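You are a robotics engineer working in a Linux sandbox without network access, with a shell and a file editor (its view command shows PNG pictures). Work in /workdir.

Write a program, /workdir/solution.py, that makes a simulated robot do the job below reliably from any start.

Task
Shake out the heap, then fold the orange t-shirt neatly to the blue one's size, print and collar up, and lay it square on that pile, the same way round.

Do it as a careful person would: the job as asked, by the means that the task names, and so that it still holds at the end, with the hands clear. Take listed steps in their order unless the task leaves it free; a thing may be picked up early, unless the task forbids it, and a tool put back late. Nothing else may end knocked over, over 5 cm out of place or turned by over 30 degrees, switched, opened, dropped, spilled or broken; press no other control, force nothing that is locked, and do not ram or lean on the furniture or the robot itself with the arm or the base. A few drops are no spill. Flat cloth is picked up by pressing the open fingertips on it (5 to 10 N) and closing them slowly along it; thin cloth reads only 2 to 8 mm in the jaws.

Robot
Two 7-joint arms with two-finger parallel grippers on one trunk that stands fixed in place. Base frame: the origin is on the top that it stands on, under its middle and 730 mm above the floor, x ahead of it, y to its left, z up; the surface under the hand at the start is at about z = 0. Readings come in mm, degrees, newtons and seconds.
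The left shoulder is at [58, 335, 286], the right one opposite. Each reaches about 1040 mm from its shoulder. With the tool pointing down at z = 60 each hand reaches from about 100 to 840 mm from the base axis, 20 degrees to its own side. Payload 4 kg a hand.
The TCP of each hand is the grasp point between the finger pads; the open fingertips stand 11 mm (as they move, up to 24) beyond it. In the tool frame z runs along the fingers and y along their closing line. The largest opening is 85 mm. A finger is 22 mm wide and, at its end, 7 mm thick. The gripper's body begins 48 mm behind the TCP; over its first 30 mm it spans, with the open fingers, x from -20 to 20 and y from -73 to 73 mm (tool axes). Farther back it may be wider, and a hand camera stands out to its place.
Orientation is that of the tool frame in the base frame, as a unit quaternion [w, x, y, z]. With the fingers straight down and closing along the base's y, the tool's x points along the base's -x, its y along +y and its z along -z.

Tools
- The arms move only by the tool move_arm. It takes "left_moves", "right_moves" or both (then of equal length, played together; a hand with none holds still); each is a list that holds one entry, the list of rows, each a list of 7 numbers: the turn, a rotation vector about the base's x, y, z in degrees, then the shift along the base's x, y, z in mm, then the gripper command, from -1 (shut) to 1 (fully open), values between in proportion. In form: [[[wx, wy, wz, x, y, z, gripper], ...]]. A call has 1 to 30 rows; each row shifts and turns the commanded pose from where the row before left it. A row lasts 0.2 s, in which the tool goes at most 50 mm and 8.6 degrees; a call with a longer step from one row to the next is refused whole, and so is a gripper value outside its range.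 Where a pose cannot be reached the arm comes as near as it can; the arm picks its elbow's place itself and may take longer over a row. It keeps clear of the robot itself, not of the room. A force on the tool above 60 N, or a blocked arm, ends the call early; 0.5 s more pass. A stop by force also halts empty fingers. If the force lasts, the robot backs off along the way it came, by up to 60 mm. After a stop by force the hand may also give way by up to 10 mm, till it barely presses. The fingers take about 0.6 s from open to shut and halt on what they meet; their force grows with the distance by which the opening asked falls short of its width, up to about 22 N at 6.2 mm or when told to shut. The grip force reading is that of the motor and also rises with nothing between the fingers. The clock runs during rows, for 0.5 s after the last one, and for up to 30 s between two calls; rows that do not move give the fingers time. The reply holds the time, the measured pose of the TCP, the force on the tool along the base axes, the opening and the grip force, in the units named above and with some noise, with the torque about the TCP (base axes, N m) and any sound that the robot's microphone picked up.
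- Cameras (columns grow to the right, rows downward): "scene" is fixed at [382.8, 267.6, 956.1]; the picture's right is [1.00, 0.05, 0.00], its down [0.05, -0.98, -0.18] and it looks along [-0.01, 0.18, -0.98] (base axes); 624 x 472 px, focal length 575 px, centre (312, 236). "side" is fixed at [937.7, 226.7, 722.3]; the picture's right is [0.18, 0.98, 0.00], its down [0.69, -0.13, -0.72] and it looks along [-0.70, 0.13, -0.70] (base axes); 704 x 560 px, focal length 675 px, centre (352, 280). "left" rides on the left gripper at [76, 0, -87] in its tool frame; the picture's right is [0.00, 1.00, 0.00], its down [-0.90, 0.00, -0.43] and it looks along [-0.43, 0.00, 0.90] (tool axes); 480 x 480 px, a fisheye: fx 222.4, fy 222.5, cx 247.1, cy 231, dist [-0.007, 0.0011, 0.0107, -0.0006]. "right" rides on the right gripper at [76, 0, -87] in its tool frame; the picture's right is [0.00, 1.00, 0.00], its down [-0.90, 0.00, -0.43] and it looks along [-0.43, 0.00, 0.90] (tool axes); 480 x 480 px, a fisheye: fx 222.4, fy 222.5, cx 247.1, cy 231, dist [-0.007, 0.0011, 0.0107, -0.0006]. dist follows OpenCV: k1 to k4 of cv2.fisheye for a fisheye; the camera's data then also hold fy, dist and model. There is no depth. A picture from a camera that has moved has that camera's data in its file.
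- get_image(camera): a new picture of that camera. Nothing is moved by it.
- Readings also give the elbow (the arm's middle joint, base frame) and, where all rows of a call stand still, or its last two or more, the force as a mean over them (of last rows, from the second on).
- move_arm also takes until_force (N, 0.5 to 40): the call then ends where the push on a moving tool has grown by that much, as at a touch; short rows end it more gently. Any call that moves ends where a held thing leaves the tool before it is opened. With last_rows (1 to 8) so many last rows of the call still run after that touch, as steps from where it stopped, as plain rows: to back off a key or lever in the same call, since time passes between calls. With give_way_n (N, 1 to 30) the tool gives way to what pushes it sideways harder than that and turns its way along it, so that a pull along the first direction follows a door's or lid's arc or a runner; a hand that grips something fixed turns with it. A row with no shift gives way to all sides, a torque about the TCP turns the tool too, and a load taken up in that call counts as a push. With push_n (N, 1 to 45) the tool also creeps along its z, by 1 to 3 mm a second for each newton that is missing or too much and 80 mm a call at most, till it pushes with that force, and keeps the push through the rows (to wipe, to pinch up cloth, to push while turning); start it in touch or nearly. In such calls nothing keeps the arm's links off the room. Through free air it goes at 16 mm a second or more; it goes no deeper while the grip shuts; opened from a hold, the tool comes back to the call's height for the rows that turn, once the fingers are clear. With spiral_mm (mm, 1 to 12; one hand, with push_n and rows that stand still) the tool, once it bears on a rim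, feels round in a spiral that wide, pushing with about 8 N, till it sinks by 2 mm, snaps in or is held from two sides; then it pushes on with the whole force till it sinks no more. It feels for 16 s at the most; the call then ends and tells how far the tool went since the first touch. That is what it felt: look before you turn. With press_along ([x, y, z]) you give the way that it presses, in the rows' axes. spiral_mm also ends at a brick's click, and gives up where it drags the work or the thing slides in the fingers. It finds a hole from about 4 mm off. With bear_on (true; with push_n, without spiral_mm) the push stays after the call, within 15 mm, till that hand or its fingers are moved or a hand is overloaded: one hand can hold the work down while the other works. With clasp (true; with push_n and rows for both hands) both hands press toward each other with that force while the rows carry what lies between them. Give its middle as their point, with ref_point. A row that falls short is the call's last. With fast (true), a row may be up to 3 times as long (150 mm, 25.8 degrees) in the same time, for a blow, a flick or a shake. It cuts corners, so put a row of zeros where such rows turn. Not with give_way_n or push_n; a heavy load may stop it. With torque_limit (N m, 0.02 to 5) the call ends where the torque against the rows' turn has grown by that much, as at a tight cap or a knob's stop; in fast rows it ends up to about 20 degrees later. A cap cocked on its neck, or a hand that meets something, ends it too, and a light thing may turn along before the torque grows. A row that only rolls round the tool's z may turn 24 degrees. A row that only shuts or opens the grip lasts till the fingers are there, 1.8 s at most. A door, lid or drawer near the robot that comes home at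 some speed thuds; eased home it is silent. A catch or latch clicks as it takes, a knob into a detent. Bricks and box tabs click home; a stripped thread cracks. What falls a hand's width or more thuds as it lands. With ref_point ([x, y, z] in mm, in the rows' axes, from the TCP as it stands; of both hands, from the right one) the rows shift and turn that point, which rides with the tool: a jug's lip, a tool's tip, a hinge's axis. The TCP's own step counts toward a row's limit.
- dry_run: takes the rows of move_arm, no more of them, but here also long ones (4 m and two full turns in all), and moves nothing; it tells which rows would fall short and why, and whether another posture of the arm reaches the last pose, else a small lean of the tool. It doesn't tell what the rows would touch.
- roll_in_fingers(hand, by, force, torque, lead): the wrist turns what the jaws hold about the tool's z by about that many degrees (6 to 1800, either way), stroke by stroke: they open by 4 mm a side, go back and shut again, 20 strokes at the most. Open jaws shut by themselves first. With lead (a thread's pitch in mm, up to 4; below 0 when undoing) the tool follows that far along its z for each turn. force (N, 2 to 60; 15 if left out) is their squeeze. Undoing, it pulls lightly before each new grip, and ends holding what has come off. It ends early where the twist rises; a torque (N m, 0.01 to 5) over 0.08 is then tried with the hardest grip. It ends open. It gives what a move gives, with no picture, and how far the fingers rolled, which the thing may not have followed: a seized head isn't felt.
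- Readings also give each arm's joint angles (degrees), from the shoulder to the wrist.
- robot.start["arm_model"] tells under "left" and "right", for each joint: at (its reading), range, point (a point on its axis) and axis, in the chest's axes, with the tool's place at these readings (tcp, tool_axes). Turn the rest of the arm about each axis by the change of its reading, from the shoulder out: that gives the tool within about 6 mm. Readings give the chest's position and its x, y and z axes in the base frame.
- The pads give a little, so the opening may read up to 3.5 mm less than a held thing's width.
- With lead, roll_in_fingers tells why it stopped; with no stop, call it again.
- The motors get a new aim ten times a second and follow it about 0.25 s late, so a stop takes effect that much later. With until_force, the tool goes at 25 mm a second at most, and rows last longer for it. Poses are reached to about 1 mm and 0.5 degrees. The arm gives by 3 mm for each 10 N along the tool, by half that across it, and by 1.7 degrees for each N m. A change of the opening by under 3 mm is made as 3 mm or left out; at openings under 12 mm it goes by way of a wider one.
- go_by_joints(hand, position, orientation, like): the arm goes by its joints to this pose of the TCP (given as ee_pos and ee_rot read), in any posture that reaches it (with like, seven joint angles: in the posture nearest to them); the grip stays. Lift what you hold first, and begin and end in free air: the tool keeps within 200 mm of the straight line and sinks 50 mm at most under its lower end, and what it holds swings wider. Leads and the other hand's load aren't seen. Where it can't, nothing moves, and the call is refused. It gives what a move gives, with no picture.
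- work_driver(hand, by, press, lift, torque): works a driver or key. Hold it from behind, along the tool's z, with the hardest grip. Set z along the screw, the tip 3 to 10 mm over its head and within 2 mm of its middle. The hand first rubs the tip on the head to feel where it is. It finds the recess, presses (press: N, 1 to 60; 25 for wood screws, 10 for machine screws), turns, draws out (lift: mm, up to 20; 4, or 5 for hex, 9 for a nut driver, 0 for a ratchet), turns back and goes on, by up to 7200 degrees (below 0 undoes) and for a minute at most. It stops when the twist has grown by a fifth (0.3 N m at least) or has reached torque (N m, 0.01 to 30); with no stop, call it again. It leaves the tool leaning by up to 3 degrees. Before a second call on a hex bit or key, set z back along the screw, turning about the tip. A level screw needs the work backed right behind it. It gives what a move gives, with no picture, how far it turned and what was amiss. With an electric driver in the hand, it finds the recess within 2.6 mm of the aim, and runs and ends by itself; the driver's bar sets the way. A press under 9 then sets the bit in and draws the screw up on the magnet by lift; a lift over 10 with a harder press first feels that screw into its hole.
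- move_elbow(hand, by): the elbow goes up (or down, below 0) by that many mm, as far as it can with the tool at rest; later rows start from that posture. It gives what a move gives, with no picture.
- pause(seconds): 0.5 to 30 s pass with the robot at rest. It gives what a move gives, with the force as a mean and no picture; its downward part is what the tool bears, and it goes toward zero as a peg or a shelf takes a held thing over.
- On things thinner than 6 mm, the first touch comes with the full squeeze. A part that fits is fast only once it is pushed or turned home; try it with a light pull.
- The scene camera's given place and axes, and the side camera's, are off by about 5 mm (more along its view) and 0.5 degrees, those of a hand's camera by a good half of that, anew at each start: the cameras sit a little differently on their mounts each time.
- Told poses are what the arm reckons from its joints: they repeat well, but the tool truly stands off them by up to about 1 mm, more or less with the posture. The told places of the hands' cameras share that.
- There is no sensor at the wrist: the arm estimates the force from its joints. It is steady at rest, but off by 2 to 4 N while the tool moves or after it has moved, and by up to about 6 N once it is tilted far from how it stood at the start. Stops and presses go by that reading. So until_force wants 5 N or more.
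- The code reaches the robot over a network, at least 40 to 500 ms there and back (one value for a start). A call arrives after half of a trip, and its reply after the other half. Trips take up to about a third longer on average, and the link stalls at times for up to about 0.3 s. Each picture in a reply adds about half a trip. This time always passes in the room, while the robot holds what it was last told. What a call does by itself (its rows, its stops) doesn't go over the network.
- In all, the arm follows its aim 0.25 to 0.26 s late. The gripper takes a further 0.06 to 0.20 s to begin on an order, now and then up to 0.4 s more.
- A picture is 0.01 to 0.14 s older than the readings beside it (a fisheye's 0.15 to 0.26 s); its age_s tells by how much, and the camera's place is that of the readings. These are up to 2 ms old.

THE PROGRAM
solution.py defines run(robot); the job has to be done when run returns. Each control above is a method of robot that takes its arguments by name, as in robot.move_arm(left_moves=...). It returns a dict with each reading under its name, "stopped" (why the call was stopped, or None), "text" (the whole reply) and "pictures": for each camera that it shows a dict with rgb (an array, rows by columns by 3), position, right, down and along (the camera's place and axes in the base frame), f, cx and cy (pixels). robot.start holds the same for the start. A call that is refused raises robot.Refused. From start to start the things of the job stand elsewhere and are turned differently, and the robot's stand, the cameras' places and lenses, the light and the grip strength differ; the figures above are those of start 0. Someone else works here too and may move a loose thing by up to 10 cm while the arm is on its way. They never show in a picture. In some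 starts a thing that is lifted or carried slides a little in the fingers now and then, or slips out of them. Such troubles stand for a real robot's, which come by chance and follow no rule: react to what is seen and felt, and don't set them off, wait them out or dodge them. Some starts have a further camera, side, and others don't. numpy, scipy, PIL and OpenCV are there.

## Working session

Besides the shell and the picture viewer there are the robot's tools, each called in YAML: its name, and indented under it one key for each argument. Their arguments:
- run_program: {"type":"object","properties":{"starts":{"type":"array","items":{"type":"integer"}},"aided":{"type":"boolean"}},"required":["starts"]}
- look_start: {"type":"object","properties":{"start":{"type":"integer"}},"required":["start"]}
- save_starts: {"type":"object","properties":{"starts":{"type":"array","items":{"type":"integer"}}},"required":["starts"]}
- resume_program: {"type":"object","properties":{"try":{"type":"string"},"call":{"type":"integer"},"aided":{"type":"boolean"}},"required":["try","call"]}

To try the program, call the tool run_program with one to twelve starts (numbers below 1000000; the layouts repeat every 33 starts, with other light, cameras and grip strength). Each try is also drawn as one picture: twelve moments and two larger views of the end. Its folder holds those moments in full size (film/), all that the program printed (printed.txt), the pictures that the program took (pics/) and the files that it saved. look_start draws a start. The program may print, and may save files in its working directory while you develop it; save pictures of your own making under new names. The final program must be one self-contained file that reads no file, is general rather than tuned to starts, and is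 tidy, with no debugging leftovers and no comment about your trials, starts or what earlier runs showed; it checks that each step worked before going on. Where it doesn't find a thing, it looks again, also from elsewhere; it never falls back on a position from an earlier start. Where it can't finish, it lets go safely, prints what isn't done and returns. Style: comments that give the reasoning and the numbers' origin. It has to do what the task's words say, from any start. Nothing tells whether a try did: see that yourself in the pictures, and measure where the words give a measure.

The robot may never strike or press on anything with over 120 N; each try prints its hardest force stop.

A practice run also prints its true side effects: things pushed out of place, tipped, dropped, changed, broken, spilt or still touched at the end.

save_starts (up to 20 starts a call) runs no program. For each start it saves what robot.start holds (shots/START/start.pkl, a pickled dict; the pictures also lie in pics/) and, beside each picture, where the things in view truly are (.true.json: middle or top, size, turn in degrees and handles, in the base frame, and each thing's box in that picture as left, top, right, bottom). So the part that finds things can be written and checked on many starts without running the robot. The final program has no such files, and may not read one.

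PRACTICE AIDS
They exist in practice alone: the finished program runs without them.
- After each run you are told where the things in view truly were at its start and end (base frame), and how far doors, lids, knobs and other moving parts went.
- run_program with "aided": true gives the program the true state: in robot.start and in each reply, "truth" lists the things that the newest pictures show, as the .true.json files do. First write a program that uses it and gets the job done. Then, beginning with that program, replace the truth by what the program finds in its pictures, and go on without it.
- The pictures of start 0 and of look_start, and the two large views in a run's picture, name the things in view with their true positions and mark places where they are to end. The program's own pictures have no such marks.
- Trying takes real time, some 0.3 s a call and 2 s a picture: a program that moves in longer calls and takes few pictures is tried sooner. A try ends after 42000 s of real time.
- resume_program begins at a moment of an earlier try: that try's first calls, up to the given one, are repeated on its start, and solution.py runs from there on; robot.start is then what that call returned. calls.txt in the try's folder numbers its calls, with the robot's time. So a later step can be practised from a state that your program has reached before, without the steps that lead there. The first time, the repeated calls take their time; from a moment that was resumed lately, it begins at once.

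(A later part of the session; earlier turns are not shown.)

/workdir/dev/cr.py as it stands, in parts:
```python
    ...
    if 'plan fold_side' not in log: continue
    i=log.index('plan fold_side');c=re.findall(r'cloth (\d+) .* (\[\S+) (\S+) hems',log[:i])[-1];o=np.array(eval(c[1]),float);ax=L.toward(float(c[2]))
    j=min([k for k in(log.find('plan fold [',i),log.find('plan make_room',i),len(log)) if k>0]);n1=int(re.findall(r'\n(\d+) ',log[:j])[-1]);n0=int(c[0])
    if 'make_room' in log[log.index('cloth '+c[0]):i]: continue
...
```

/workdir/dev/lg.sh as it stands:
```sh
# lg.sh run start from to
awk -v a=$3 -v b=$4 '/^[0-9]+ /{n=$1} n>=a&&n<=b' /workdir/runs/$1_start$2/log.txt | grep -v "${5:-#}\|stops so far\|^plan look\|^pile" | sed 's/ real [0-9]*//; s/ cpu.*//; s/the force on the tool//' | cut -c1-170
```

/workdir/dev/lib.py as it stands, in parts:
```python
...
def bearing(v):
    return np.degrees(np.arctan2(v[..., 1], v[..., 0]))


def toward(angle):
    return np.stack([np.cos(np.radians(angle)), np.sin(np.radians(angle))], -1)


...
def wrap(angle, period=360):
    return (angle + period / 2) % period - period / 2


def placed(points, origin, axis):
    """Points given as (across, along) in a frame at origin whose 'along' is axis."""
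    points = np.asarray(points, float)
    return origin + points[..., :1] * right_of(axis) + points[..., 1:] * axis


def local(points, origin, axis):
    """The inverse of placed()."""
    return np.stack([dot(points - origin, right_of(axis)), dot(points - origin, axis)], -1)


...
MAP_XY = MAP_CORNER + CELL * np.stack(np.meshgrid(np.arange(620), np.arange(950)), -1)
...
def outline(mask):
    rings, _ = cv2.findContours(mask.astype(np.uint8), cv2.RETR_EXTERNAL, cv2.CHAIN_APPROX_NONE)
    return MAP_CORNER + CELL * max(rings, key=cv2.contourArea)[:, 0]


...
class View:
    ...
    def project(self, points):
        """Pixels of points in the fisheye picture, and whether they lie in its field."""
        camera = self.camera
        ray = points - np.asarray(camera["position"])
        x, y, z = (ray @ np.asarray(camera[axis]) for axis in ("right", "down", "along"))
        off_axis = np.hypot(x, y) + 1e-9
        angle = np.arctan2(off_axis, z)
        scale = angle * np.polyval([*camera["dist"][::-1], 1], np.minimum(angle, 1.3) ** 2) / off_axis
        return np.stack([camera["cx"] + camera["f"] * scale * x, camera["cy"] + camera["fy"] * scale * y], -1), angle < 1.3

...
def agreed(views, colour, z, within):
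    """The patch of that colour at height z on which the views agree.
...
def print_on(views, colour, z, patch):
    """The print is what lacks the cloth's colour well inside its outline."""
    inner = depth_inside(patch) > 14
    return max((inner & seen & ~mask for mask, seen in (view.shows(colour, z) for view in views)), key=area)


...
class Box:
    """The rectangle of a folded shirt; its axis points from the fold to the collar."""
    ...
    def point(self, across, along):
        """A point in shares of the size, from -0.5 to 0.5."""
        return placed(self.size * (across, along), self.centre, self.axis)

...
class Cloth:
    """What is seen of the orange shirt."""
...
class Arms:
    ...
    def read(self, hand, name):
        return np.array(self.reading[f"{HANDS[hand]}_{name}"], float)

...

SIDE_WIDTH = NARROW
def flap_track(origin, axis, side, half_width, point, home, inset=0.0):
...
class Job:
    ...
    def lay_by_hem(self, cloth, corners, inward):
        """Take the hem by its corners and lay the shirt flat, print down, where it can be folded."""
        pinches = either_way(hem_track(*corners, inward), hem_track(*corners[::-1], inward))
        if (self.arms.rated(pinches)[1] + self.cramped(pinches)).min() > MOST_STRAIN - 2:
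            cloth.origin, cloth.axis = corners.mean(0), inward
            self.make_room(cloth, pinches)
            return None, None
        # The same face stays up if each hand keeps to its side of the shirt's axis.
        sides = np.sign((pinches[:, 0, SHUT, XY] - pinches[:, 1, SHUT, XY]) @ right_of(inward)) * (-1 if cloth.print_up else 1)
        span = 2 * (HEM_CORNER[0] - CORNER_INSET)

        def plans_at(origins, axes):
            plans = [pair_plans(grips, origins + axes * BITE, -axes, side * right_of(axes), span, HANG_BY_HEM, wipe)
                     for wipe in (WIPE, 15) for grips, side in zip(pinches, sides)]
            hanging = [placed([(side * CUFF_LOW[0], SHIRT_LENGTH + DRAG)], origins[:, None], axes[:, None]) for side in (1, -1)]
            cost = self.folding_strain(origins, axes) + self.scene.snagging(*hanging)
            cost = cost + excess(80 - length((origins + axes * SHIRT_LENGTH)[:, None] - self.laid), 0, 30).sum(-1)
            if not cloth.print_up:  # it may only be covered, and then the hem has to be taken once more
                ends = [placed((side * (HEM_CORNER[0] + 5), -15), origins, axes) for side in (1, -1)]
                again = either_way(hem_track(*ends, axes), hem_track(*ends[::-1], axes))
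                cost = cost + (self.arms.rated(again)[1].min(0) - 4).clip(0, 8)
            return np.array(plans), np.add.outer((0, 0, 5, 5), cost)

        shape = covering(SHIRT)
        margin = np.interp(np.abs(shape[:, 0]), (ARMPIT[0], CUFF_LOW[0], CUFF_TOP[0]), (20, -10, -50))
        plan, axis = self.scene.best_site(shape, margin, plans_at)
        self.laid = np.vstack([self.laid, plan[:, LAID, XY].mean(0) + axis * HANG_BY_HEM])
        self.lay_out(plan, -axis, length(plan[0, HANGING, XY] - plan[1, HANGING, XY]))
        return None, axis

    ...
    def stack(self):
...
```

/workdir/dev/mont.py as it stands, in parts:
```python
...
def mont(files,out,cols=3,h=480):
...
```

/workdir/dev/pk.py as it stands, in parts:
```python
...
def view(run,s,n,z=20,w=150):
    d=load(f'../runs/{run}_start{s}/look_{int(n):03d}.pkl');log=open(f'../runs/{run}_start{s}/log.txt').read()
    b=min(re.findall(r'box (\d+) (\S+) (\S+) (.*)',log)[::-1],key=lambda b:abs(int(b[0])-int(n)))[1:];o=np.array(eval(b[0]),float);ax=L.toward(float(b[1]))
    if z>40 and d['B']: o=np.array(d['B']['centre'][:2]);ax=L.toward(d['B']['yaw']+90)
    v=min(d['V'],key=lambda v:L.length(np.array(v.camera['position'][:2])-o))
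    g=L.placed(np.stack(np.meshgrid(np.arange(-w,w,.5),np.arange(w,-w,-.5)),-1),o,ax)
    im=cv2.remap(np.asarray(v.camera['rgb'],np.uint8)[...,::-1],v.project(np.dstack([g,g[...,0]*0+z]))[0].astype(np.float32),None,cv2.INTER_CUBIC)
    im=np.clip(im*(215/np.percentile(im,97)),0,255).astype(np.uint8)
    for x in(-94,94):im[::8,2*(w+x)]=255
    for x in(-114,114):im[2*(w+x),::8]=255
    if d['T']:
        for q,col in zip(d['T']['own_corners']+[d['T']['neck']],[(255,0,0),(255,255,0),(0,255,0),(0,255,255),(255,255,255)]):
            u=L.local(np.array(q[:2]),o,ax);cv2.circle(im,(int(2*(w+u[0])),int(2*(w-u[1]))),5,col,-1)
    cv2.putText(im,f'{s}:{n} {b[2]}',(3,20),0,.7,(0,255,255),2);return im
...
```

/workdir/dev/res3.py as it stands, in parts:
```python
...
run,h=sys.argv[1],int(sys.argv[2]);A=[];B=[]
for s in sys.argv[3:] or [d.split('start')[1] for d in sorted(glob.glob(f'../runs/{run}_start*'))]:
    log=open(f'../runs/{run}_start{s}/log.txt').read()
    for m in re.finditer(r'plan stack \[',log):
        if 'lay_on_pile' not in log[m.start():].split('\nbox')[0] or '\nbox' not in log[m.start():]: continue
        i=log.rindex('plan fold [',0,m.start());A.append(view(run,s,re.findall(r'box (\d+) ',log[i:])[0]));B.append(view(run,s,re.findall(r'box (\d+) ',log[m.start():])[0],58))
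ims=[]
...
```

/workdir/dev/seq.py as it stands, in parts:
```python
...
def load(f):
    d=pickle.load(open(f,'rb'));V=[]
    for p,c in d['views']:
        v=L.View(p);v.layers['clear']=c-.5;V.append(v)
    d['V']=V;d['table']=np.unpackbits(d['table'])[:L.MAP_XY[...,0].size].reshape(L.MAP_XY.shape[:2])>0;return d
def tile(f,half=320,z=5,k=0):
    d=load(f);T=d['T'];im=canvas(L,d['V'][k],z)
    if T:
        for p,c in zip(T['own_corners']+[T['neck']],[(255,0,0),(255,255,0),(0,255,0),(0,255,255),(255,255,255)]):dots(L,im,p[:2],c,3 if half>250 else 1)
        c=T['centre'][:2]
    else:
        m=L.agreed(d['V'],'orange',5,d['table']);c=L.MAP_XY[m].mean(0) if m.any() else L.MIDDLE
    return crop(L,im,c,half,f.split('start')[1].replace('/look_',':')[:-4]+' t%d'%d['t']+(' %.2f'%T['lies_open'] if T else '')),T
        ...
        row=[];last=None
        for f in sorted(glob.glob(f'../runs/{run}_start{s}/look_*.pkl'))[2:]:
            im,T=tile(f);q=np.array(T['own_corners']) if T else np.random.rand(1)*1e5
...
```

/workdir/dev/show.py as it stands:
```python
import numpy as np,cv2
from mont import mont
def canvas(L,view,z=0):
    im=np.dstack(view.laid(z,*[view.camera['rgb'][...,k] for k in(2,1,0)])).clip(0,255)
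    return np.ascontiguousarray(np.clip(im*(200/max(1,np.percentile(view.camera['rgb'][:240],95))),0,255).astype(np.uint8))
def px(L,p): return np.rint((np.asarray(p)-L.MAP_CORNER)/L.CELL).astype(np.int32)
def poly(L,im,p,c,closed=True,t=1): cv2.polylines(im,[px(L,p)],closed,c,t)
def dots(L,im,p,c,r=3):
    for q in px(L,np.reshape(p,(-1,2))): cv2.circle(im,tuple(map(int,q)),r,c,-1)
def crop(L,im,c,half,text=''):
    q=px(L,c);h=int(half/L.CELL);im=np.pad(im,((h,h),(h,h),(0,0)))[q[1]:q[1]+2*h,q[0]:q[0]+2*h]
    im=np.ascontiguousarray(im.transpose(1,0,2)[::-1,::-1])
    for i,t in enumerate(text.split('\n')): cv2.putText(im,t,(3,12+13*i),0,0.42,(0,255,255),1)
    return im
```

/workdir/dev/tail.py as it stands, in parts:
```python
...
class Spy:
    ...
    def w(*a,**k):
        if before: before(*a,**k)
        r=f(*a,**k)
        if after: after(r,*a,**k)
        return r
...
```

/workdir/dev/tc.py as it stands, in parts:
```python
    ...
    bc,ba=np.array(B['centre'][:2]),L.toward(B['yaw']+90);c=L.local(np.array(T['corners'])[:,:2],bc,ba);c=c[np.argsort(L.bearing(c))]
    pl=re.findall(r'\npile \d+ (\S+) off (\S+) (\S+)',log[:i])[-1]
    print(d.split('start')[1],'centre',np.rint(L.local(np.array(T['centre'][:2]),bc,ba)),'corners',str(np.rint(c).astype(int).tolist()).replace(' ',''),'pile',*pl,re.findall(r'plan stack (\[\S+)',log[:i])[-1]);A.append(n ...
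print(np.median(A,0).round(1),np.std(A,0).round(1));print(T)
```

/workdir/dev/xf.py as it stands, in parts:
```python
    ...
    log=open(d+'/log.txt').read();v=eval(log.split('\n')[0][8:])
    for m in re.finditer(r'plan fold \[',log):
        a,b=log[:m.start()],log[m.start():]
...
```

View /workdir/dev/m.png

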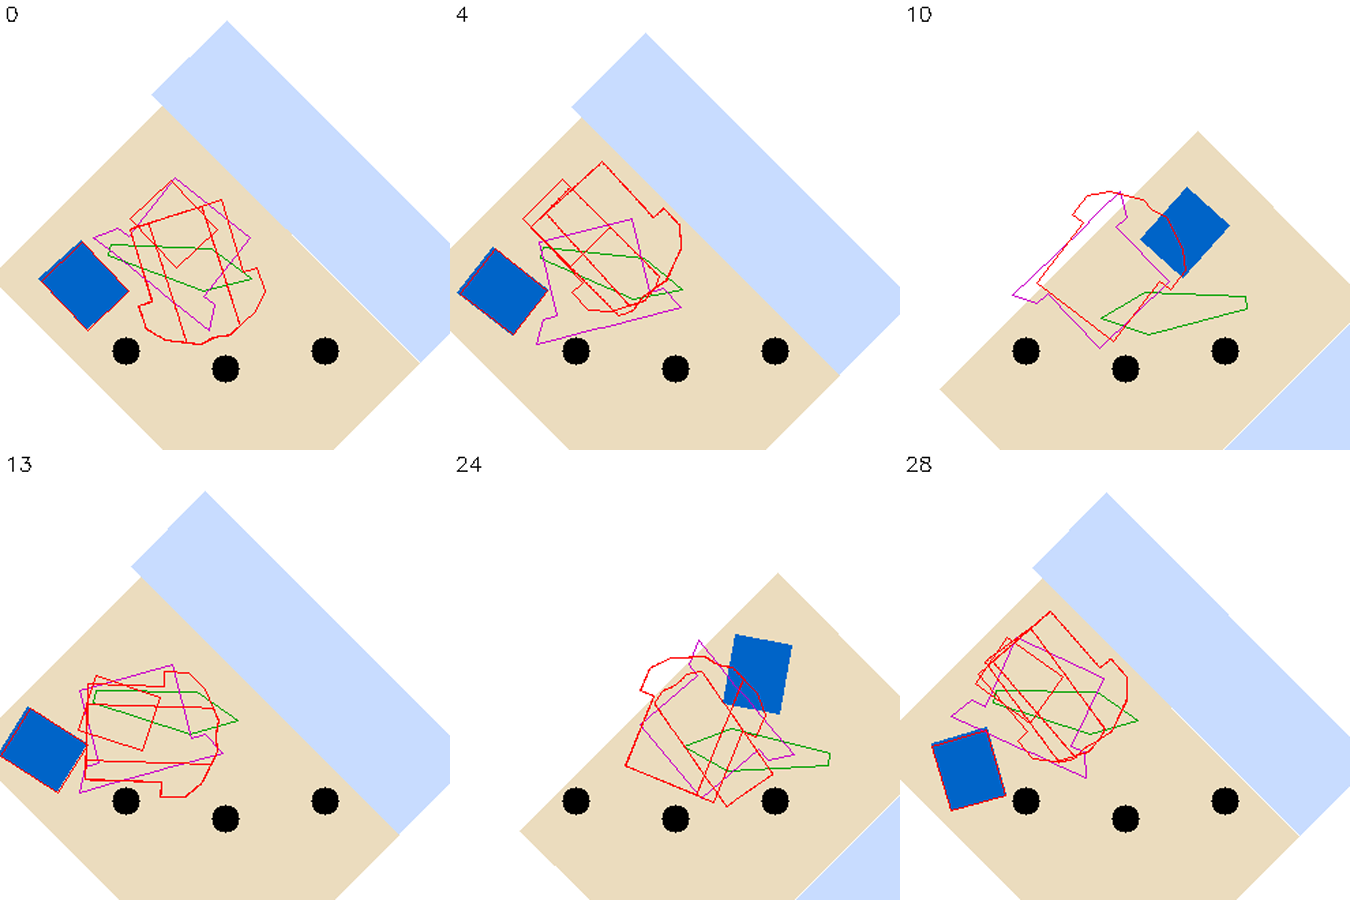

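```bash
cd /workdir/dev; cat > tr.py <<'E'
# tr.py run... : transfers: tilts of print, fold, sides before and after; hem; grips
import sys,glob,re,numpy as np,cv2,pickle
from seq import *
from scipy.stats import siegelslopes
def meas(f,z,way,frame=None):
    D=load(f);V=D['V'];m=L.agreed(V,'orange',z,D['table']);b=L.Box(m,way);pr=L.print_on(V,'orange',z,m)
    o,ax=frame or (b.centre,b.axis);q=L.local(L.MAP_XY[pr],b.centre,b.axis);lo=np.percentile(q[:,1],3)
    t=q[q[:,1]<lo+24];sl=np.polyfit(t[:,0],t[:,1],1)
    t=q[np.abs(q[:,1]-np.polyval(sl,q[:,0]))<14];sl=np.polyfit(t[:,0],t[:,1],1)
    s,u=L.local(L.outline(m),b.centre,b.axis).T;k=(u<0)&(np.abs(s)<.4*b.size[0]);fs=siegelslopes(u[k],s[k])[0]
    ends=[u[(u>0)&(sd*s>b.size[0]/2-35)&(sd*s<b.size[0]/2-12)].max()+b.size[1]/2 for sd in(-1,1)]
    turn=L.wrap(L.bearing(b.axis)-L.bearing(ax));T=D['T'];P=L.local(np.array(T['own_corners']+[T['neck']])[:,:2],b.point(0,-.5),b.axis);P[:2]=P[:2][np.argsort(P[:2,0])]
    return dict(b=b,side=turn,pr=turn+np.degrees(sl[0]),fold=turn+np.degrees(fs),px=q[:,0].mean(),pc=b.size[1]/2-q[:,1].mean(),pf=b.size[1]/2+q[:,1].mean(),P=P,ends=ends,off=L.local(b.centre,o,ax),D=D)
R=[]
for run in sys.argv[1:]:
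  for d in sorted(glob.glob(f'../runs/{run}_start*')):
    log=open(d+'/log.txt').read()
    for m in re.finditer(r'plan stack (\[\S+)',log):
        a,b=log[:m.start()],log[m.start():]
        if 'lay_on_pile' not in b.split('\nbox')[0] or '\nbox' not in b or run=='013' and 'RESULT' in a: continue
        n0,_,ax=re.findall(r'box (\d+) (\S+) (\S+)',a)[-1];n1=re.findall(r'box (\d+) ',b)[0];b=b[:b.index('\nbox')]
        A=meas(f'{d}/look_{int(n0):03d}.pkl',12,L.toward(float(ax)));B=A['D']['B'];pl=re.findall(r'\npile \d+ (\S+) off (\S+) (\S+)',a)[-1]
        ba=L.toward(B['yaw']+90);fr=(L.placed(eval(pl[1]),np.array(B['centre'][:2]),ba),L.toward(B['yaw']+90+float(pl[2])))
        C=meas(f'{d}/look_{int(n1):03d}.pkl',54,ba,fr);w=re.findall(r'lay_on_pile.carry .*? w(\S+) .*? w(\S+)',b)[-1];w0=re.findall(r'lay_on_pile.pinch .*? w(\S+) .*? w(\S+)',b)[-1]
        turn=L.wrap(L.bearing(fr[1])-float(ax))
        print(d.split('start')[1],m[1].ljust(6),'rot%4.0f'%turn,'T %3.0fx%3.0f pr%3.0f fold%3.0f px%3.0f pc%3.0f pf%3.0f hem %3.0f %3.0f'%(*A['b'].size,A['pr'],A['fold'],A['px'],A['pc'],A['pf'],*A['P'][:2,1]),
          '| P %3.0fx%3.0f side%3.0f pr%3.0f fold%3.0f pc%3.0f pf%3.0f hem %3.0f %3.0f off %3.0f %3.0f'%(*C['b'].size,C['side'],C['pr'],C['fold'],C['pc'],C['pf'],*C['P'][:2,1],*C['off']),'w',*w0,*w)
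        for X in(A,C): del X['D'];X['size']=X['b'].size;del X['b']
        R.append((run,d.split('start')[1],eval(m[1]),turn,A,C))
pickle.dump(R,open('tr.pkl','wb'))
E
OMP_NUM_THREADS=1 python tr.py 012 013 014
```

```text
198 [0,0]  rot  34 T 188x229 pr  1 fold -2 px-13 pc165 pf 65 hem 178 164 | P 191x231 side -0 pr -0 fold -3 pc158 pf 73 hem 175 163 off  -1  -7 w 7.6 8.8 6.8 7.6
199 [4,2]  rot  72 T 189x223 pr  2 fold  3 px -2 pc158 pf 65 hem 176 174 | P 198x211 side  6 pr  6 fold  1 pc151 pf 59 hem 164 168 off   7 -19 w 8.5 7.2 7.9 5.9
201 [0,0]  rot  17 T 182x225 pr  7 fold -3 px  2 pc157 pf 67 hem 185 181 | P 189x218 side  0 pr  5 fold -0 pc144 pf 73 hem 181 172 off   0 -12 w 5.3 7.9 5.3 7.7
202 [0,2]  rot  79 T 182x225 pr -1 fold -1 px -4 pc159 pf 66 hem 182 176 | P 187x216 side  1 pr -3 fold -0 pc145 pf 71 hem 181 174 off  -3 -21 w 8.4 8.4 7.3 7.9
203 [0,6]  rot -31 T 195x214 pr  0 fold -2 px -7 pc163 pf 51 hem 197 178 | P 198x219 side  1 pr -0 fold  1 pc154 pf 65 hem 199 176 off  -0   1 w 7.2 10.3 6.8 8.7
204 [0,6]  rot  46 T 193x226 pr  1 fold  2 px -8 pc161 pf 65 hem 183 181 | P 179x206 side-19 pr-21 fold-20 pc138 pf 69 hem 177 172 off -33  39 w 8.8 8.4 8.4 7.6
207 [0,0]  rot  15 T 185x237 pr  2 fold -3 px -8 pc154 pf 84 hem 168 155 | P 185x221 side -3 pr -0 fold -5 pc116 pf105 hem 161 141 off  -0  -6 w 7.5 8.8 7.1 8.5
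213 [0,2]  rot  12 T 180x216 pr -4 fold -1 px -0 pc158 pf 58 hem 186 186 | P 183x217 side -2 pr -6 fold -3 pc155 pf 62 hem 175 180 off  -3  -8 w 8.6 8.2 7.4 7.0
214 [0,2]  rot  43 T 184x211 pr -2 fold -0 px 12 pc154 pf 57 hem 173 202 | P 190x215 side  2 pr  1 fold  2 pc154 pf 61 hem 171 198 off   2  -2 w 9.4 8.3 8.3 7.6
220 [0,16] rot  54 T 181x244 pr  7 fold  5 px  6 pc156 pf 88 hem 165 168 | P 189x209 side  2 pr 10 fold  7 pc117 pf 93 hem 158 167 off  11 -20 w 12.0 8.5 11.2 7.5
225 [3,0]  rot  62 T 170x208 pr  4 fold  0 px -4 pc142 pf 66 hem 186 175 | P 181x216 side  3 pr  8 fold  1 pc132 pf 84 hem 173 159 off   6   8 w 10.9 6.6 10.1 5.9
233 [0,0]  rot  65 T 174x204 pr -1 fold  0 px -4 pc147 pf 57 hem 186 183 | P 175x218 side -0 pr  2 fold  1 pc155 pf 63 hem 178 182 off  -3  -1 w 10.8 7.6 9.9 6.0
239 [0,5]  rot -82 T 185x217 pr -2 fold -2 px -8 pc159 pf 58 hem 186 195 | P 190x216 side  2 pr -3 fold -1 pc159 pf 57 hem 190 184 off   9  -1 w 7.6 8.0 6.9 7.1
243 [0,6]  rot  74 T 182x204 pr  7 fold  1 px -7 pc155 pf 49 hem 194 187 | P 189x214 side  4 pr  5 fold  1 pc159 pf 55 hem 208 186 off  -0   2 w 8.5 8.1 6.7 6.7
248 [0,0]  rot  68 T 190x219 pr  3 fold -2 px -4 pc157 pf 62 hem 198 184 | P 196x214 side -9 pr -8 fold-10 pc145 pf 69 hem 193 183 off -15  22 w 8.0 8.0 7.6 7.2
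249 [0,4]  rot -32 T 173x224 pr -4 fold -3 px 11 pc148 pf 76 hem 187 181 | P 176x220 side  0 pr  0 fold -1 pc141 pf 79 hem 173 164 off   1   0 w 9.6 8.2 9.2 7.9
251 [0,13] rot -23 T 191x221 pr  6 fold  6 px  3 pc166 pf 55 hem 185 196 | P 196x208 side -2 pr  2 fold  3 pc150 pf 58 hem 172 189 off  -0   5 w 9.0 7.7 7.7 6.7
254 [0,0]  rot  76 T 181x224 pr  4 fold  3 px  7 pc158 pf 66 hem 175 189 | P 186x225 side  2 pr  6 fold  4 pc155 pf 69 hem 178 182 off   4 -11 w 8.8 7.2 8.0 6.5
256 [0,0]  rot  44 T 191x225 pr  4 fold  4 px  1 pc156 pf 69 hem 184 194 | P 195x223 side  4 pr  6 fold  6 pc152 pf 71 hem 188 188 off   3  -4 w 10.3 7.3 9.7 5.9
260 [0,2]  rot  78 T 192x222 pr  6 fold  1 px  1 pc157 pf 65 hem 188 175 | P 201x219 side -0 pr  7 fold  1 pc150 pf 69 hem 187 185 off   1  -3 w 8.3 6.8 7.5 5.7
262 [0,0]  rot  42 T 186x217 pr -4 fold -2 px -5 pc154 pf 64 hem 181 175 | P 190x222 side  2 pr  0 fold  2 pc151 pf 71 hem 178 183 off   8  -3 w 8.0 8.3 7.1 7.1
263 [0,4]  rot -11 T 190x219 pr  9 fold  4 px 15 pc162 pf 57 hem 181 185 | P 204x217 side  2 pr  6 fold  1 pc147 pf 70 hem 179 171 off   4  -2 w 8.1 8.5 7.8 6.7
270 [0,0]  rot  17 T 187x224 pr -6 fold -3 px -4 pc147 pf 77 hem 185 172 | P 186x207 side -2 pr -5 fold -2 pc127 pf 79 hem 179 177 off   2  -8 w 8.7 8.7 8.4 8.4
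270 [0,2]  rot  27 T 176x220 pr -1 fold -0 px-11 pc145 pf 75 hem 173 173 | P 175x217 side -4 pr -3 fold -3 pc135 pf 82 hem 169 174 off  -4  -1 w 9.1 8.7 8.4 8.7
271 [0,1]  rot -38 T 171x225 pr  6 fold  2 px  6 pc161 pf 64 hem 175 167 | P 175x216 side  5 pr  9 fold  5 pc141 pf 75 hem 174 168 off  10 -10 w 9.2 6.8 8.3 6.0
275 [1,8]  rot  82 T 198x218 pr  2 fold -4 px  4 pc158 pf 61 hem 181 160 | P 203x220 side -5 pr  4 fold-10 pc155 pf 66 hem 126 169 off  -8  -2 w 8.3 7.1 7.7 6.0
275 [2,2]  rot  88 T 189x216 pr -2 fold  3 px -5 pc152 pf 64 hem 180 171 | P 196x221 side  3 pr  2 fold  3 pc156 pf 65 hem 176 173 off   1  -3 w 7.1 7.1 6.5 6.5
281 [0,0]  rot  49 T 177x228 pr  8 fold  4 px  1 pc156 pf 72 hem 167 179 | P 181x220 side  3 pr 10 fold  5 pc145 pf 75 hem 176 179 off   3  -7 w 8.8 8.4 8.4 7.6
283 [0,6]  rot -31 T 179x224 pr -1 fold  1 px -1 pc158 pf 66 hem 176 180 | P 176x217 side -3 pr -6 fold -2 pc150 pf 67 hem 175 173 off  -6  -5 w 9.5 10.3 8.7 9.1
283 [0,13] rot-108 T 188x223 pr -5 fold -0 px -2 pc148 pf 75 hem 158 167 | P 192x215 side -8 pr -9 fold -6 pc143 pf 72 hem 145 167 off  -3  -9 w 8.0 8.4 6.8 7.2
285 [0,0]  rot  -8 T 172x226 pr -1 fold -1 px  4 pc151 pf 75 hem 176 163 | P 173x209 side -0 pr  3 fold -5 pc127 pf 82 hem 173 171 off  -0  -6 w 8.8 9.5 8.8 9.5
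290 [0,0]  rot  62 T 205x212 pr -1 fold  0 px-11 pc151 pf 62 hem 173 181 | P 212x210 side -1 pr -2 fold  1 pc142 pf 68 hem 176 181 off   2  -8 w 8.8 7.2 7.6 6.0
292 [0,5]  rot  -5 T 200x225 pr -9 fold -7 px -1 pc167 pf 58 hem 192 187 | P 203x200 side -3 pr -7 fold -7 pc144 pf 56 hem 178 188 off   1   0 w 7.7 9.2 7.1 8.3
294 [0,0]  rot  43 T 172x217 pr  5 fold  1 px  9 pc156 pf 60 hem 173 159 | P 176x219 side  7 pr  8 fold  7 pc151 pf 68 hem 170 155 off   8  -3 w 8.8 8.0 8.0 7.2
294 [0,0]  rot  41 T 171x220 pr -4 fold -0 px -7 pc158 pf 62 hem 167 166 | P 176x214 side  3 pr  2 fold  4 pc151 pf 63 hem 161 163 off   3  -4 w 7.6 8.8 6.8 8.0
```

```bash
cd /workdir/dev; OMP_NUM_THREADS=1 python - <<'E'
from seq import *
import cv2
ims=[]
for s,n in ((270,106),(285,95),(292,164),(271,122),(290,134),(283,318)):
    d=load(f'../runs/014_start{s}/look_{n:03d}.pkl');B=d['B'];o=np.array(B['centre'][:2]);ax=L.toward(B['yaw']+90)
    for v in d['V']:
        g=L.placed(np.stack(np.meshgrid(np.arange(-130,130,.4),np.arange(140,-10,-.4)),-1),o,ax)
        im=cv2.remap(np.asarray(v.camera['rgb'],np.uint8)[...,::-1],v.project(np.dstack([g,g[...,0]*0+58]))[0].astype(np.float32),None,cv2.INTER_CUBIC)
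        im=np.clip((im/np.percentile(im,99))**1.3*255,0,255).astype(np.uint8)
        c=L.local(np.array(v.camera['position'][:2]),o,ax);nk=L.local(np.array(d['T']['neck'][:2]),o,ax)
        cv2.putText(im,f"{s} cam{c.round()} neck{nk.round()} z{d['T']['neck'][2]} top{d['T']['top_z']}",(3,20),0,.6,(0,255,255),2);ims.append(im)
mont(ims,'m.png',2,270)
E
cd ..; sh dev/lg.sh 014 270 96 103 "#q"
```

```text
96 pinch.touch_down [12] t 268.9 | [384,20] z68.0 F[0,-2,1] w75.6 | [242,-35] z67.2 F[-1,0,1] w74.9 
    #T [[287,-20,8],[360,-6,9],[383,-84,7],[291,-92,8]] [315,30,2] {'top_z': 35.0, 'lies_open': 0.29}
97 pinch.touch_down [10] t 271.6 | [384,20] z21.1 F[-2,-2,3] w76.0 | [242,-34] z20.8 F[-1,0,6] w75.2 
    #T [[287,-20,8],[361,-6,9],[383,-84,7],[291,-92,8]] [316,29,2] {'top_z': 35.0, 'lies_open': 0.29}
98 pinch.touch_down [1] t 272.4 | [384,20] z21.0 F[-2,-1,5] w76.0 | [242,-33] z20.2 F[-2,0,7] w75.6 
    #T [[287,-20,8],[361,-6,9],[383,-84,7],[291,-91,8]] [316,29,2] {'top_z': 35.0, 'lies_open': 0.28}
99 lay_on_pile.pinch [11] t 275.8 | [397,-13] z31.3 F[-3,1,10] w8.7 | [256,-66] z29.5 F[-1,4,7] w8.7 
    #T [[301,-48,24],[371,-26,22],[383,-87,7],[294,-94,8]] [340,-22,4] {'top_z': 43.0, 'lies_open': 0.22}
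100 lay_on_pile.carry [24] t 281.3 | [719,-245] z248.6 F[-1,-3,-2] w8.4 | [598,-348] z251.1 F[0,3,-1] w8.4 
    #T [[641,-321,242],[703,-271,242],[704,-293,172],[630,-346,191]] [681,-292,222] {'top_z': 263.0, 'lies_open': 0.11}
101 lay_on_pile.carry [17] t 285.4 | [663,-172] z91.7 F[-2,-4,1] w8.4 | [542,-276] z90.6 F[1,3,1] w8.4 
    #T [[582,-245,80],[643,-195,81],[665,-249,51],[585,-288,50]] [617,-209,62] {'top_z': 103.0, 'lies_open': 0.21}
102 lay_on_pile.release [15] t 289.1 | [636,-127] z141.4 F[0,-1,-1] w65.2 | [505,-240] z141.2 F[-1,1,0] w65.2 
    #T [[566,-220,52],[628,-177,55],[664,-248,52],[586,-286,50]] [598,-175,43] {'top_z': 85.0, 'lies_open': 0.26}
103 find_orange.look [10] t 292.9 | [567,-88] z393.3 F[0,-1,1] w45.2 | [555,-266] z401.8 F[-2,0,0] w45.2 
    #T [[566,-220,52],[628,-177,55],[664,-248,52],[586,-286,50]] [598,-175,43] {'top_z': 85.0, 'lies_open': 0.26}
```

View /workdir/dev/m.png

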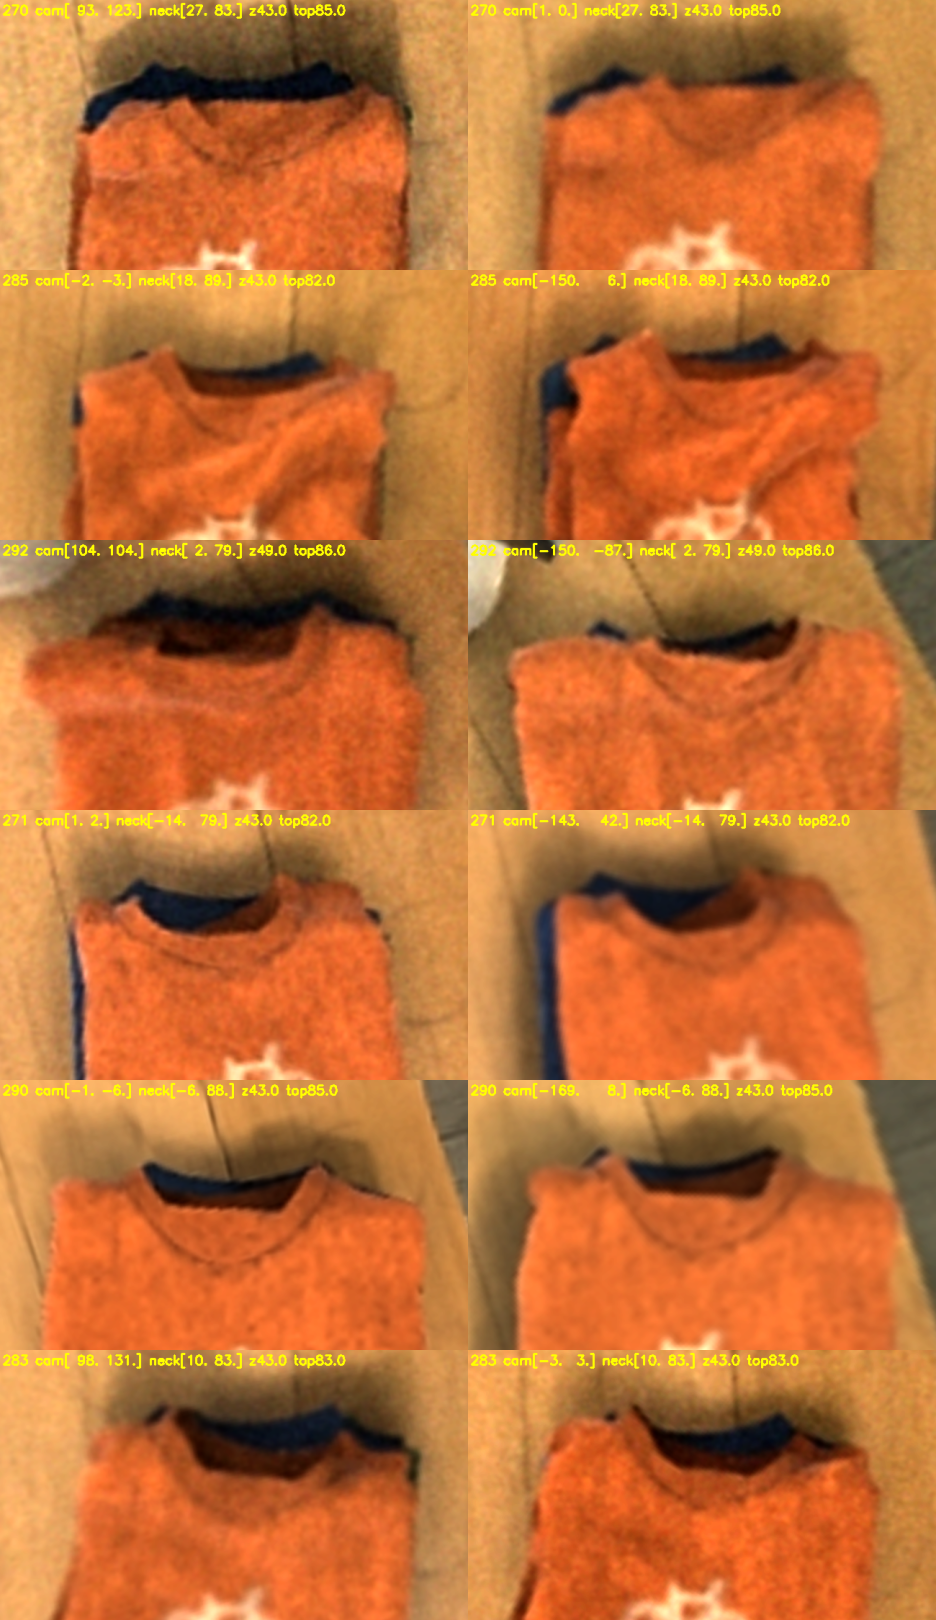

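```bash
cd /workdir/dev; cat > sf.py <<'E'
# sf.py run... : side folds: edges (left,right) of the cloth at along 40,130,220,310,370 after each fold, in the true body frame
import sys,glob,re,pickle,numpy as np
from seq import *
ims=[];R=[]
for run in sys.argv[1:]:
  for d in sorted(glob.glob(f'../runs/{run}_start*')):
    log=open(d+'/log.txt').read();v=eval(log.split('\n')[0][8:])
    for m in re.finditer(r'plan fold \[',log):
        a=log[:m.start()];i=[x.start() for x in re.finditer(r'\ncloth \d+ .* flat True',a)][-1];a=a[i:]
        n0=int(re.match(r'\ncloth (\d+)',a)[1]);fs=[f for f in sorted(glob.glob(d+'/look_*.pkl')) if n0<=int(f[-7:-4])<=int(re.findall(r'box (\d+)',a)[0])]
        ev=[(int(x[1]),x[0]) for x in re.findall(r'plan (fold_side \S+|make_room).*\n(\d+) ',a)]
        o=ax=None;out=[];last=None
        for k,f in enumerate(fs):
            n=int(f[-7:-4]);e=[x[1] for x in ev if (last or 0)<x[0]<n];last=n
            if k and not e: continue
            D=load(f);mk=L.agreed(D['V'],'orange',8 if k else 4,D['table'])
            if not k: c=L.Cloth(D['V'],mk,4);o,ax=c.origin,c.axis;nk0=L.local(np.array(D['T']['neck'][:2]),o,ax)
            elif e[-1]=='make_room': out.append('slid');o=None;continue
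            if o is None: continue
            q=L.local(L.MAP_XY[mk],o,ax);nk=L.local(np.array(D['T']['neck'][:2]),o,ax)-nk0
            E=[np.percentile(q[np.abs(q[:,1]-t)<8,0],(0.5,99.5)) for t in (40,130,220,310,370)]
            out.append('%s L%s R%s nk%+.0f'%(e[-1][10:] if e else 'flat',str([int(-x[0]) for x in E]).replace(' ',''),str([int(x[1]) for x in E]).replace(' ',''),nk[0]))
        print(d.split('start')[1],v.get('SIDE_WIDTH',35),re.findall(r'box \d+ \S+ \S+ (\S+)',a)[0],*out,sep=' | ')
E
OMP_NUM_THREADS=1 python sf.py 014 013
```

```text
270 | 50 | [177,424] | flat L[160,161,160,194,181] R[160,160,160,190,165] nk+0 | [2,0] L[155,157,157,194,175] R[83,84,82,81,82] nk+1 | [1,0] L[149,120,90,84,84] R[81,84,82,82,83] nk+1 | [1,0] L[99,100,89,84,84] R[80,84,82,82,84] nk+1
270 | 50 | [168,422] | flat L[160,157,158,190,178] R[159,156,156,195,190] nk+0 | [2,0] L[153,152,154,188,176] R[83,83,84,83,84] nk+0 | [1,0] L[161,139,94,76,73] R[77,82,84,83,84] nk+0 | [0,0] L[83,86,83,75,73] R[78,82,84,84,85] nk+0
271 | 35 | [172,427] | flat L[157,159,159,218,190] R[169,159,157,182,168] nk+0 | [2,0] L[80,83,81,80,78] R[157,155,155,184,160] nk+1 | [1,0] L[78,83,81,81,78] R[152,109,84,82,79] nk+1 | [1,0] L[79,83,82,81,78] R[81,88,87,85,81] nk+2
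275 | 50 | [189,431] | flat L[156,155,152,206,156] R[156,153,155,210,145] nk+0 | [3,0] L[151,151,149,205,153] R[91,95,95,93,90] nk+3 | [0,0] L[137,120,90,91,95] R[91,95,96,92,91] nk+3 | [1,0] L[74,87,93,91,95] R[91,95,95,93,91] nk+3
275 | 50 | [192,431] | flat L[156,156,157,217,162] R[157,155,157,227,203] nk+0 | [3,0] L[153,154,155,216,162] R[90,91,92,90,89] nk+1 | [0,0] L[132,110,90,97,97] R[87,92,91,90,89] nk+1 | [1,0] L[87,97,98,99,97] R[85,90,92,90,89] nk+1
281 | 35 | [174,428] | flat L[159,159,158,186,177] R[158,158,159,192,172] nk+0 | [3,0] L[83,83,81,78,79] R[157,157,159,191,172] nk+0 | [1,0] L[83,83,81,79,80] R[152,111,87,86,85] nk+0 | [0,0] L[84,84,81,79,79] R[88,92,90,86,85] nk+0
283 | 50 | [179,434] | flat L[161,161,163,177,165] R[160,160,159,221,191] nk+0 | [3,0] L[156,157,161,175,164] R[85,89,90,89,92] nk+1 | [3,0] L[89,90,87,84,85] R[82,87,90,89,92] nk+1
283 | 50 | [184,430] | flat L[157,155,151,229,170] R[150,150,155,179,195] nk+0 | [2,0] L[151,149,147,227,163] R[88,95,98,97,98] nk+4 | [1,0] L[98,92,86,82,81] R[88,95,98,98,98] nk+2 | [0,0] L[78,87,85,81,81] R[90,94,97,98,98] nk+2
285 | 50 | [170,423] | flat L[159,158,157,199,181] R[160,158,158,182,170] nk+0 | [2,0] L[155,155,156,197,179] R[81,82,85,85,86] nk-1 | [0,0] L[132,108,80,78,77] R[80,84,87,86,88] nk-2 | [1,0] L[88,87,83,79,78] R[78,83,85,86,87] nk-1
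285 | 50 | [166,422] | flat L[156,152,149,183,168] R[157,153,153,177,174] nk+0 | [1,0] L[154,151,149,182,166] R[149,111,81,78,82] nk-1 | [1,0] L[154,151,149,183,168] R[75,86,82,78,78] nk-1 | [0,0] L[125,109,81,79,77] R[77,87,83,78,80] nk-2 | [1,0] L[64,78,85,81,77] R[76,85,82,80,80] nk-2
285 | 50 | [171,423] | flat L[156,154,154,194,154] R[152,152,156,226,179] nk+0 | [3,0] L[149,149,150,192,151] R[86,90,90,92,96] nk+5 | [3,0] L[80,81,77,74,71] R[85,90,90,93,96] nk+5
290 | 35 | [192,433] | flat L[153,153,153,230,190] R[157,150,156,228,184] nk+0 | [3,0] L[150,151,149,229,182] R[82,84,89,88,90] nk+3 | [0,0] L[115,109,102,100,102] R[82,85,89,88,91] nk+3 | [0,0] L[96,102,103,102,102] R[80,84,87,88,91] nk+3
292 | 35 | [189,431] | flat L[155,153,152,178,189] R[154,155,152,213,147] nk+0 | [2,0] L[150,151,150,177,183] R[90,93,93,93,94] nk+0 | slid
292 | 35 | [176,427] | flat L[159,158,158,203,185] R[160,157,157,176,177] nk+0 | [0,0] L[157,158,161,200,183] R[152,123,88,86,97] nk+0 | [0,0] L[159,159,161,199,183] R[82,81,83,85,96] nk+0 | slid | slid
294 | 35 | [172,430] | flat L[157,158,158,199,192] R[157,158,161,189,172] nk+0 | [3,0] L[154,155,155,195,190] R[85,88,87,87,89] nk+0 | [0,0] L[137,120,82,81,79] R[85,87,87,87,89] nk-1 | [0,0] L[75,83,82,81,78] R[84,87,87,87,89] nk-1
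294 | 35 | [170,426] | flat L[160,157,155,228,163] R[155,158,158,232,193] nk+0 | [2,0] L[84,88,88,86,83] R[151,154,156,232,186] nk-2 | slid
294 | 35 | [163,424] | flat L[159,157,156,179,184] R[159,158,157,200,172] nk+0 | [3,0] L[81,82,82,80,80] R[153,154,155,199,168] nk+0 | [0,0] L[80,82,82,82,80] R[151,114,77,80,88] nk+2 | [0,0] L[78,81,82,81,79] R[79,78,78,79,88] nk+2
233 | 35 | [169,433] | flat L[155,154,154,228,180] R[156,153,157,234,183] nk+0 | [2,0] L[80,82,78,76,69] R[155,153,155,233,180] nk-0 | slid
239 | 35 | [181,429] | flat L[158,154,152,211,166] R[150,154,156,189,199] nk+0 | [2,0] L[154,150,149,210,171] R[88,92,94,93,94] nk+4 | [2,0] L[86,84,84,85,85] R[88,92,94,95,95] nk+4
243 | 35 | [178,426] | flat L[154,157,157,196,193] R[159,158,155,182,164] nk+0 | [0,0] L[154,156,157,191,190] R[152,122,80,81,98] nk+1 | [0,0] L[155,156,157,192,191] R[86,81,81,82,87] nk+1 | slid
245 | 35 | [174,428] | flat L[158,158,160,190,175] R[163,158,156,222,161] nk+0 | [3,0] L[152,155,157,188,171] R[84,83,84,84,82] nk+0 | [3,0] L[85,87,88,87,87] R[83,82,83,84,82] nk-0
245 | 35 | [167,421] | flat L[153,154,154,191,182] R[158,153,151,179,147] nk+0 | [2,1] L[145,148,150,185,177] R[82,88,91,90,90] nk+3 | [0,0] L[133,106,75,73,75] R[81,88,91,91,91] nk+1 | [1,0] L[71,74,76,73,74] R[82,88,91,91,91] nk+1
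245 | 35 | [173,432] | flat L[156,157,157,176,171] R[159,158,158,194,162] nk+0 | [3,0] L[154,155,157,183,176] R[82,83,83,83,83] nk+1 | [3,0] L[84,87,88,85,85] R[81,83,83,84,83] nk-0
248 | 35 | [184,432] | flat L[162,161,159,193,179] R[160,161,161,195,177] nk+0 | [3,0] L[93,93,92,88,89] R[154,156,158,195,175] nk+1 | [0,0] L[92,93,92,89,89] R[152,112,87,86,88] nk+0 | [0,0] L[92,93,92,89,89] R[92,92,89,86,88] nk+0
249 | 35 | [165,431] | flat L[157,156,157,193,186] R[159,157,157,183,162] nk+0 | [3,0] L[83,84,83,80,80] R[151,150,152,181,158] nk+1 | [3,0] L[81,82,82,80,81] R[86,82,80,80,81] nk+2
251 | 35 | [190,430] | flat L[160,164,162,210,184] R[173,164,160,194,171] nk+0 | [3,0] L[96,96,94,93,91] R[168,162,159,193,171] nk+0 | [0,0] L[96,96,94,93,92] R[165,122,92,90,87] nk+0 | [0,0] L[95,96,94,93,92] R[92,95,93,90,87] nk+0
254 | 35 | [174,425] | flat L[156,153,151,234,172] R[155,151,152,185,183] nk+0 | [2,0] L[148,147,146,230,165] R[89,92,89,87,87] nk+0 | [1,1] L[143,111,76,76,73] R[89,92,90,87,86] nk-2 | [0,0] L[80,85,78,78,73] R[89,92,90,88,87] nk-1
254 | 35 | [181,426] | flat L[159,156,153,208,177] R[156,154,155,198,179] nk+0 | [3,0] L[82,84,87,82,78] R[152,152,154,197,177] nk-0 | [0,0] L[81,85,87,82,78] R[141,95,90,91,96] nk+1 | [0,0] L[82,85,87,82,77] R[88,95,94,92,96] nk+1
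256 | 35 | [189,427] | flat L[158,160,162,186,174] R[159,159,161,194,177] nk+0 | [3,0] L[95,99,95,92,93] R[156,159,160,194,177] nk-0 | [0,0] L[93,99,95,92,93] R[155,126,89,88,102] nk+1 | [0,0] L[92,98,95,93,93] R[84,91,91,87,101] nk+1
260 | 35 | [184,431] | flat L[158,157,157,194,182] R[158,157,159,182,165] nk+0 | [3,0] L[92,94,91,89,88] R[153,153,156,181,162] nk-0 | [1,0] L[92,94,91,90,88] R[152,117,85,84,83] nk-1 | [0,0] L[93,95,92,90,88] R[96,94,89,84,82] nk-1
262 | 35 | [183,429] | flat L[157,156,155,223,189] R[161,155,156,212,164] nk+0 | [2,0] L[152,151,153,226,186] R[87,90,88,83,80] nk+1 | [1,1] L[144,122,88,89,89] R[87,90,88,83,80] nk+1 | [0,0] L[95,94,92,90,89] R[85,89,88,84,81] nk+1
263 | 35 | [183,431] | flat L[156,157,155,193,189] R[159,158,157,208,190] nk+0 | [3,0] L[76,85,83,81,82] R[156,154,156,207,178] nk-5 | [1,0] L[76,86,84,82,84] R[146,106,96,94,94] nk-5 | [1,0] L[76,85,84,82,83] R[92,96,97,96,95] nk-5
```

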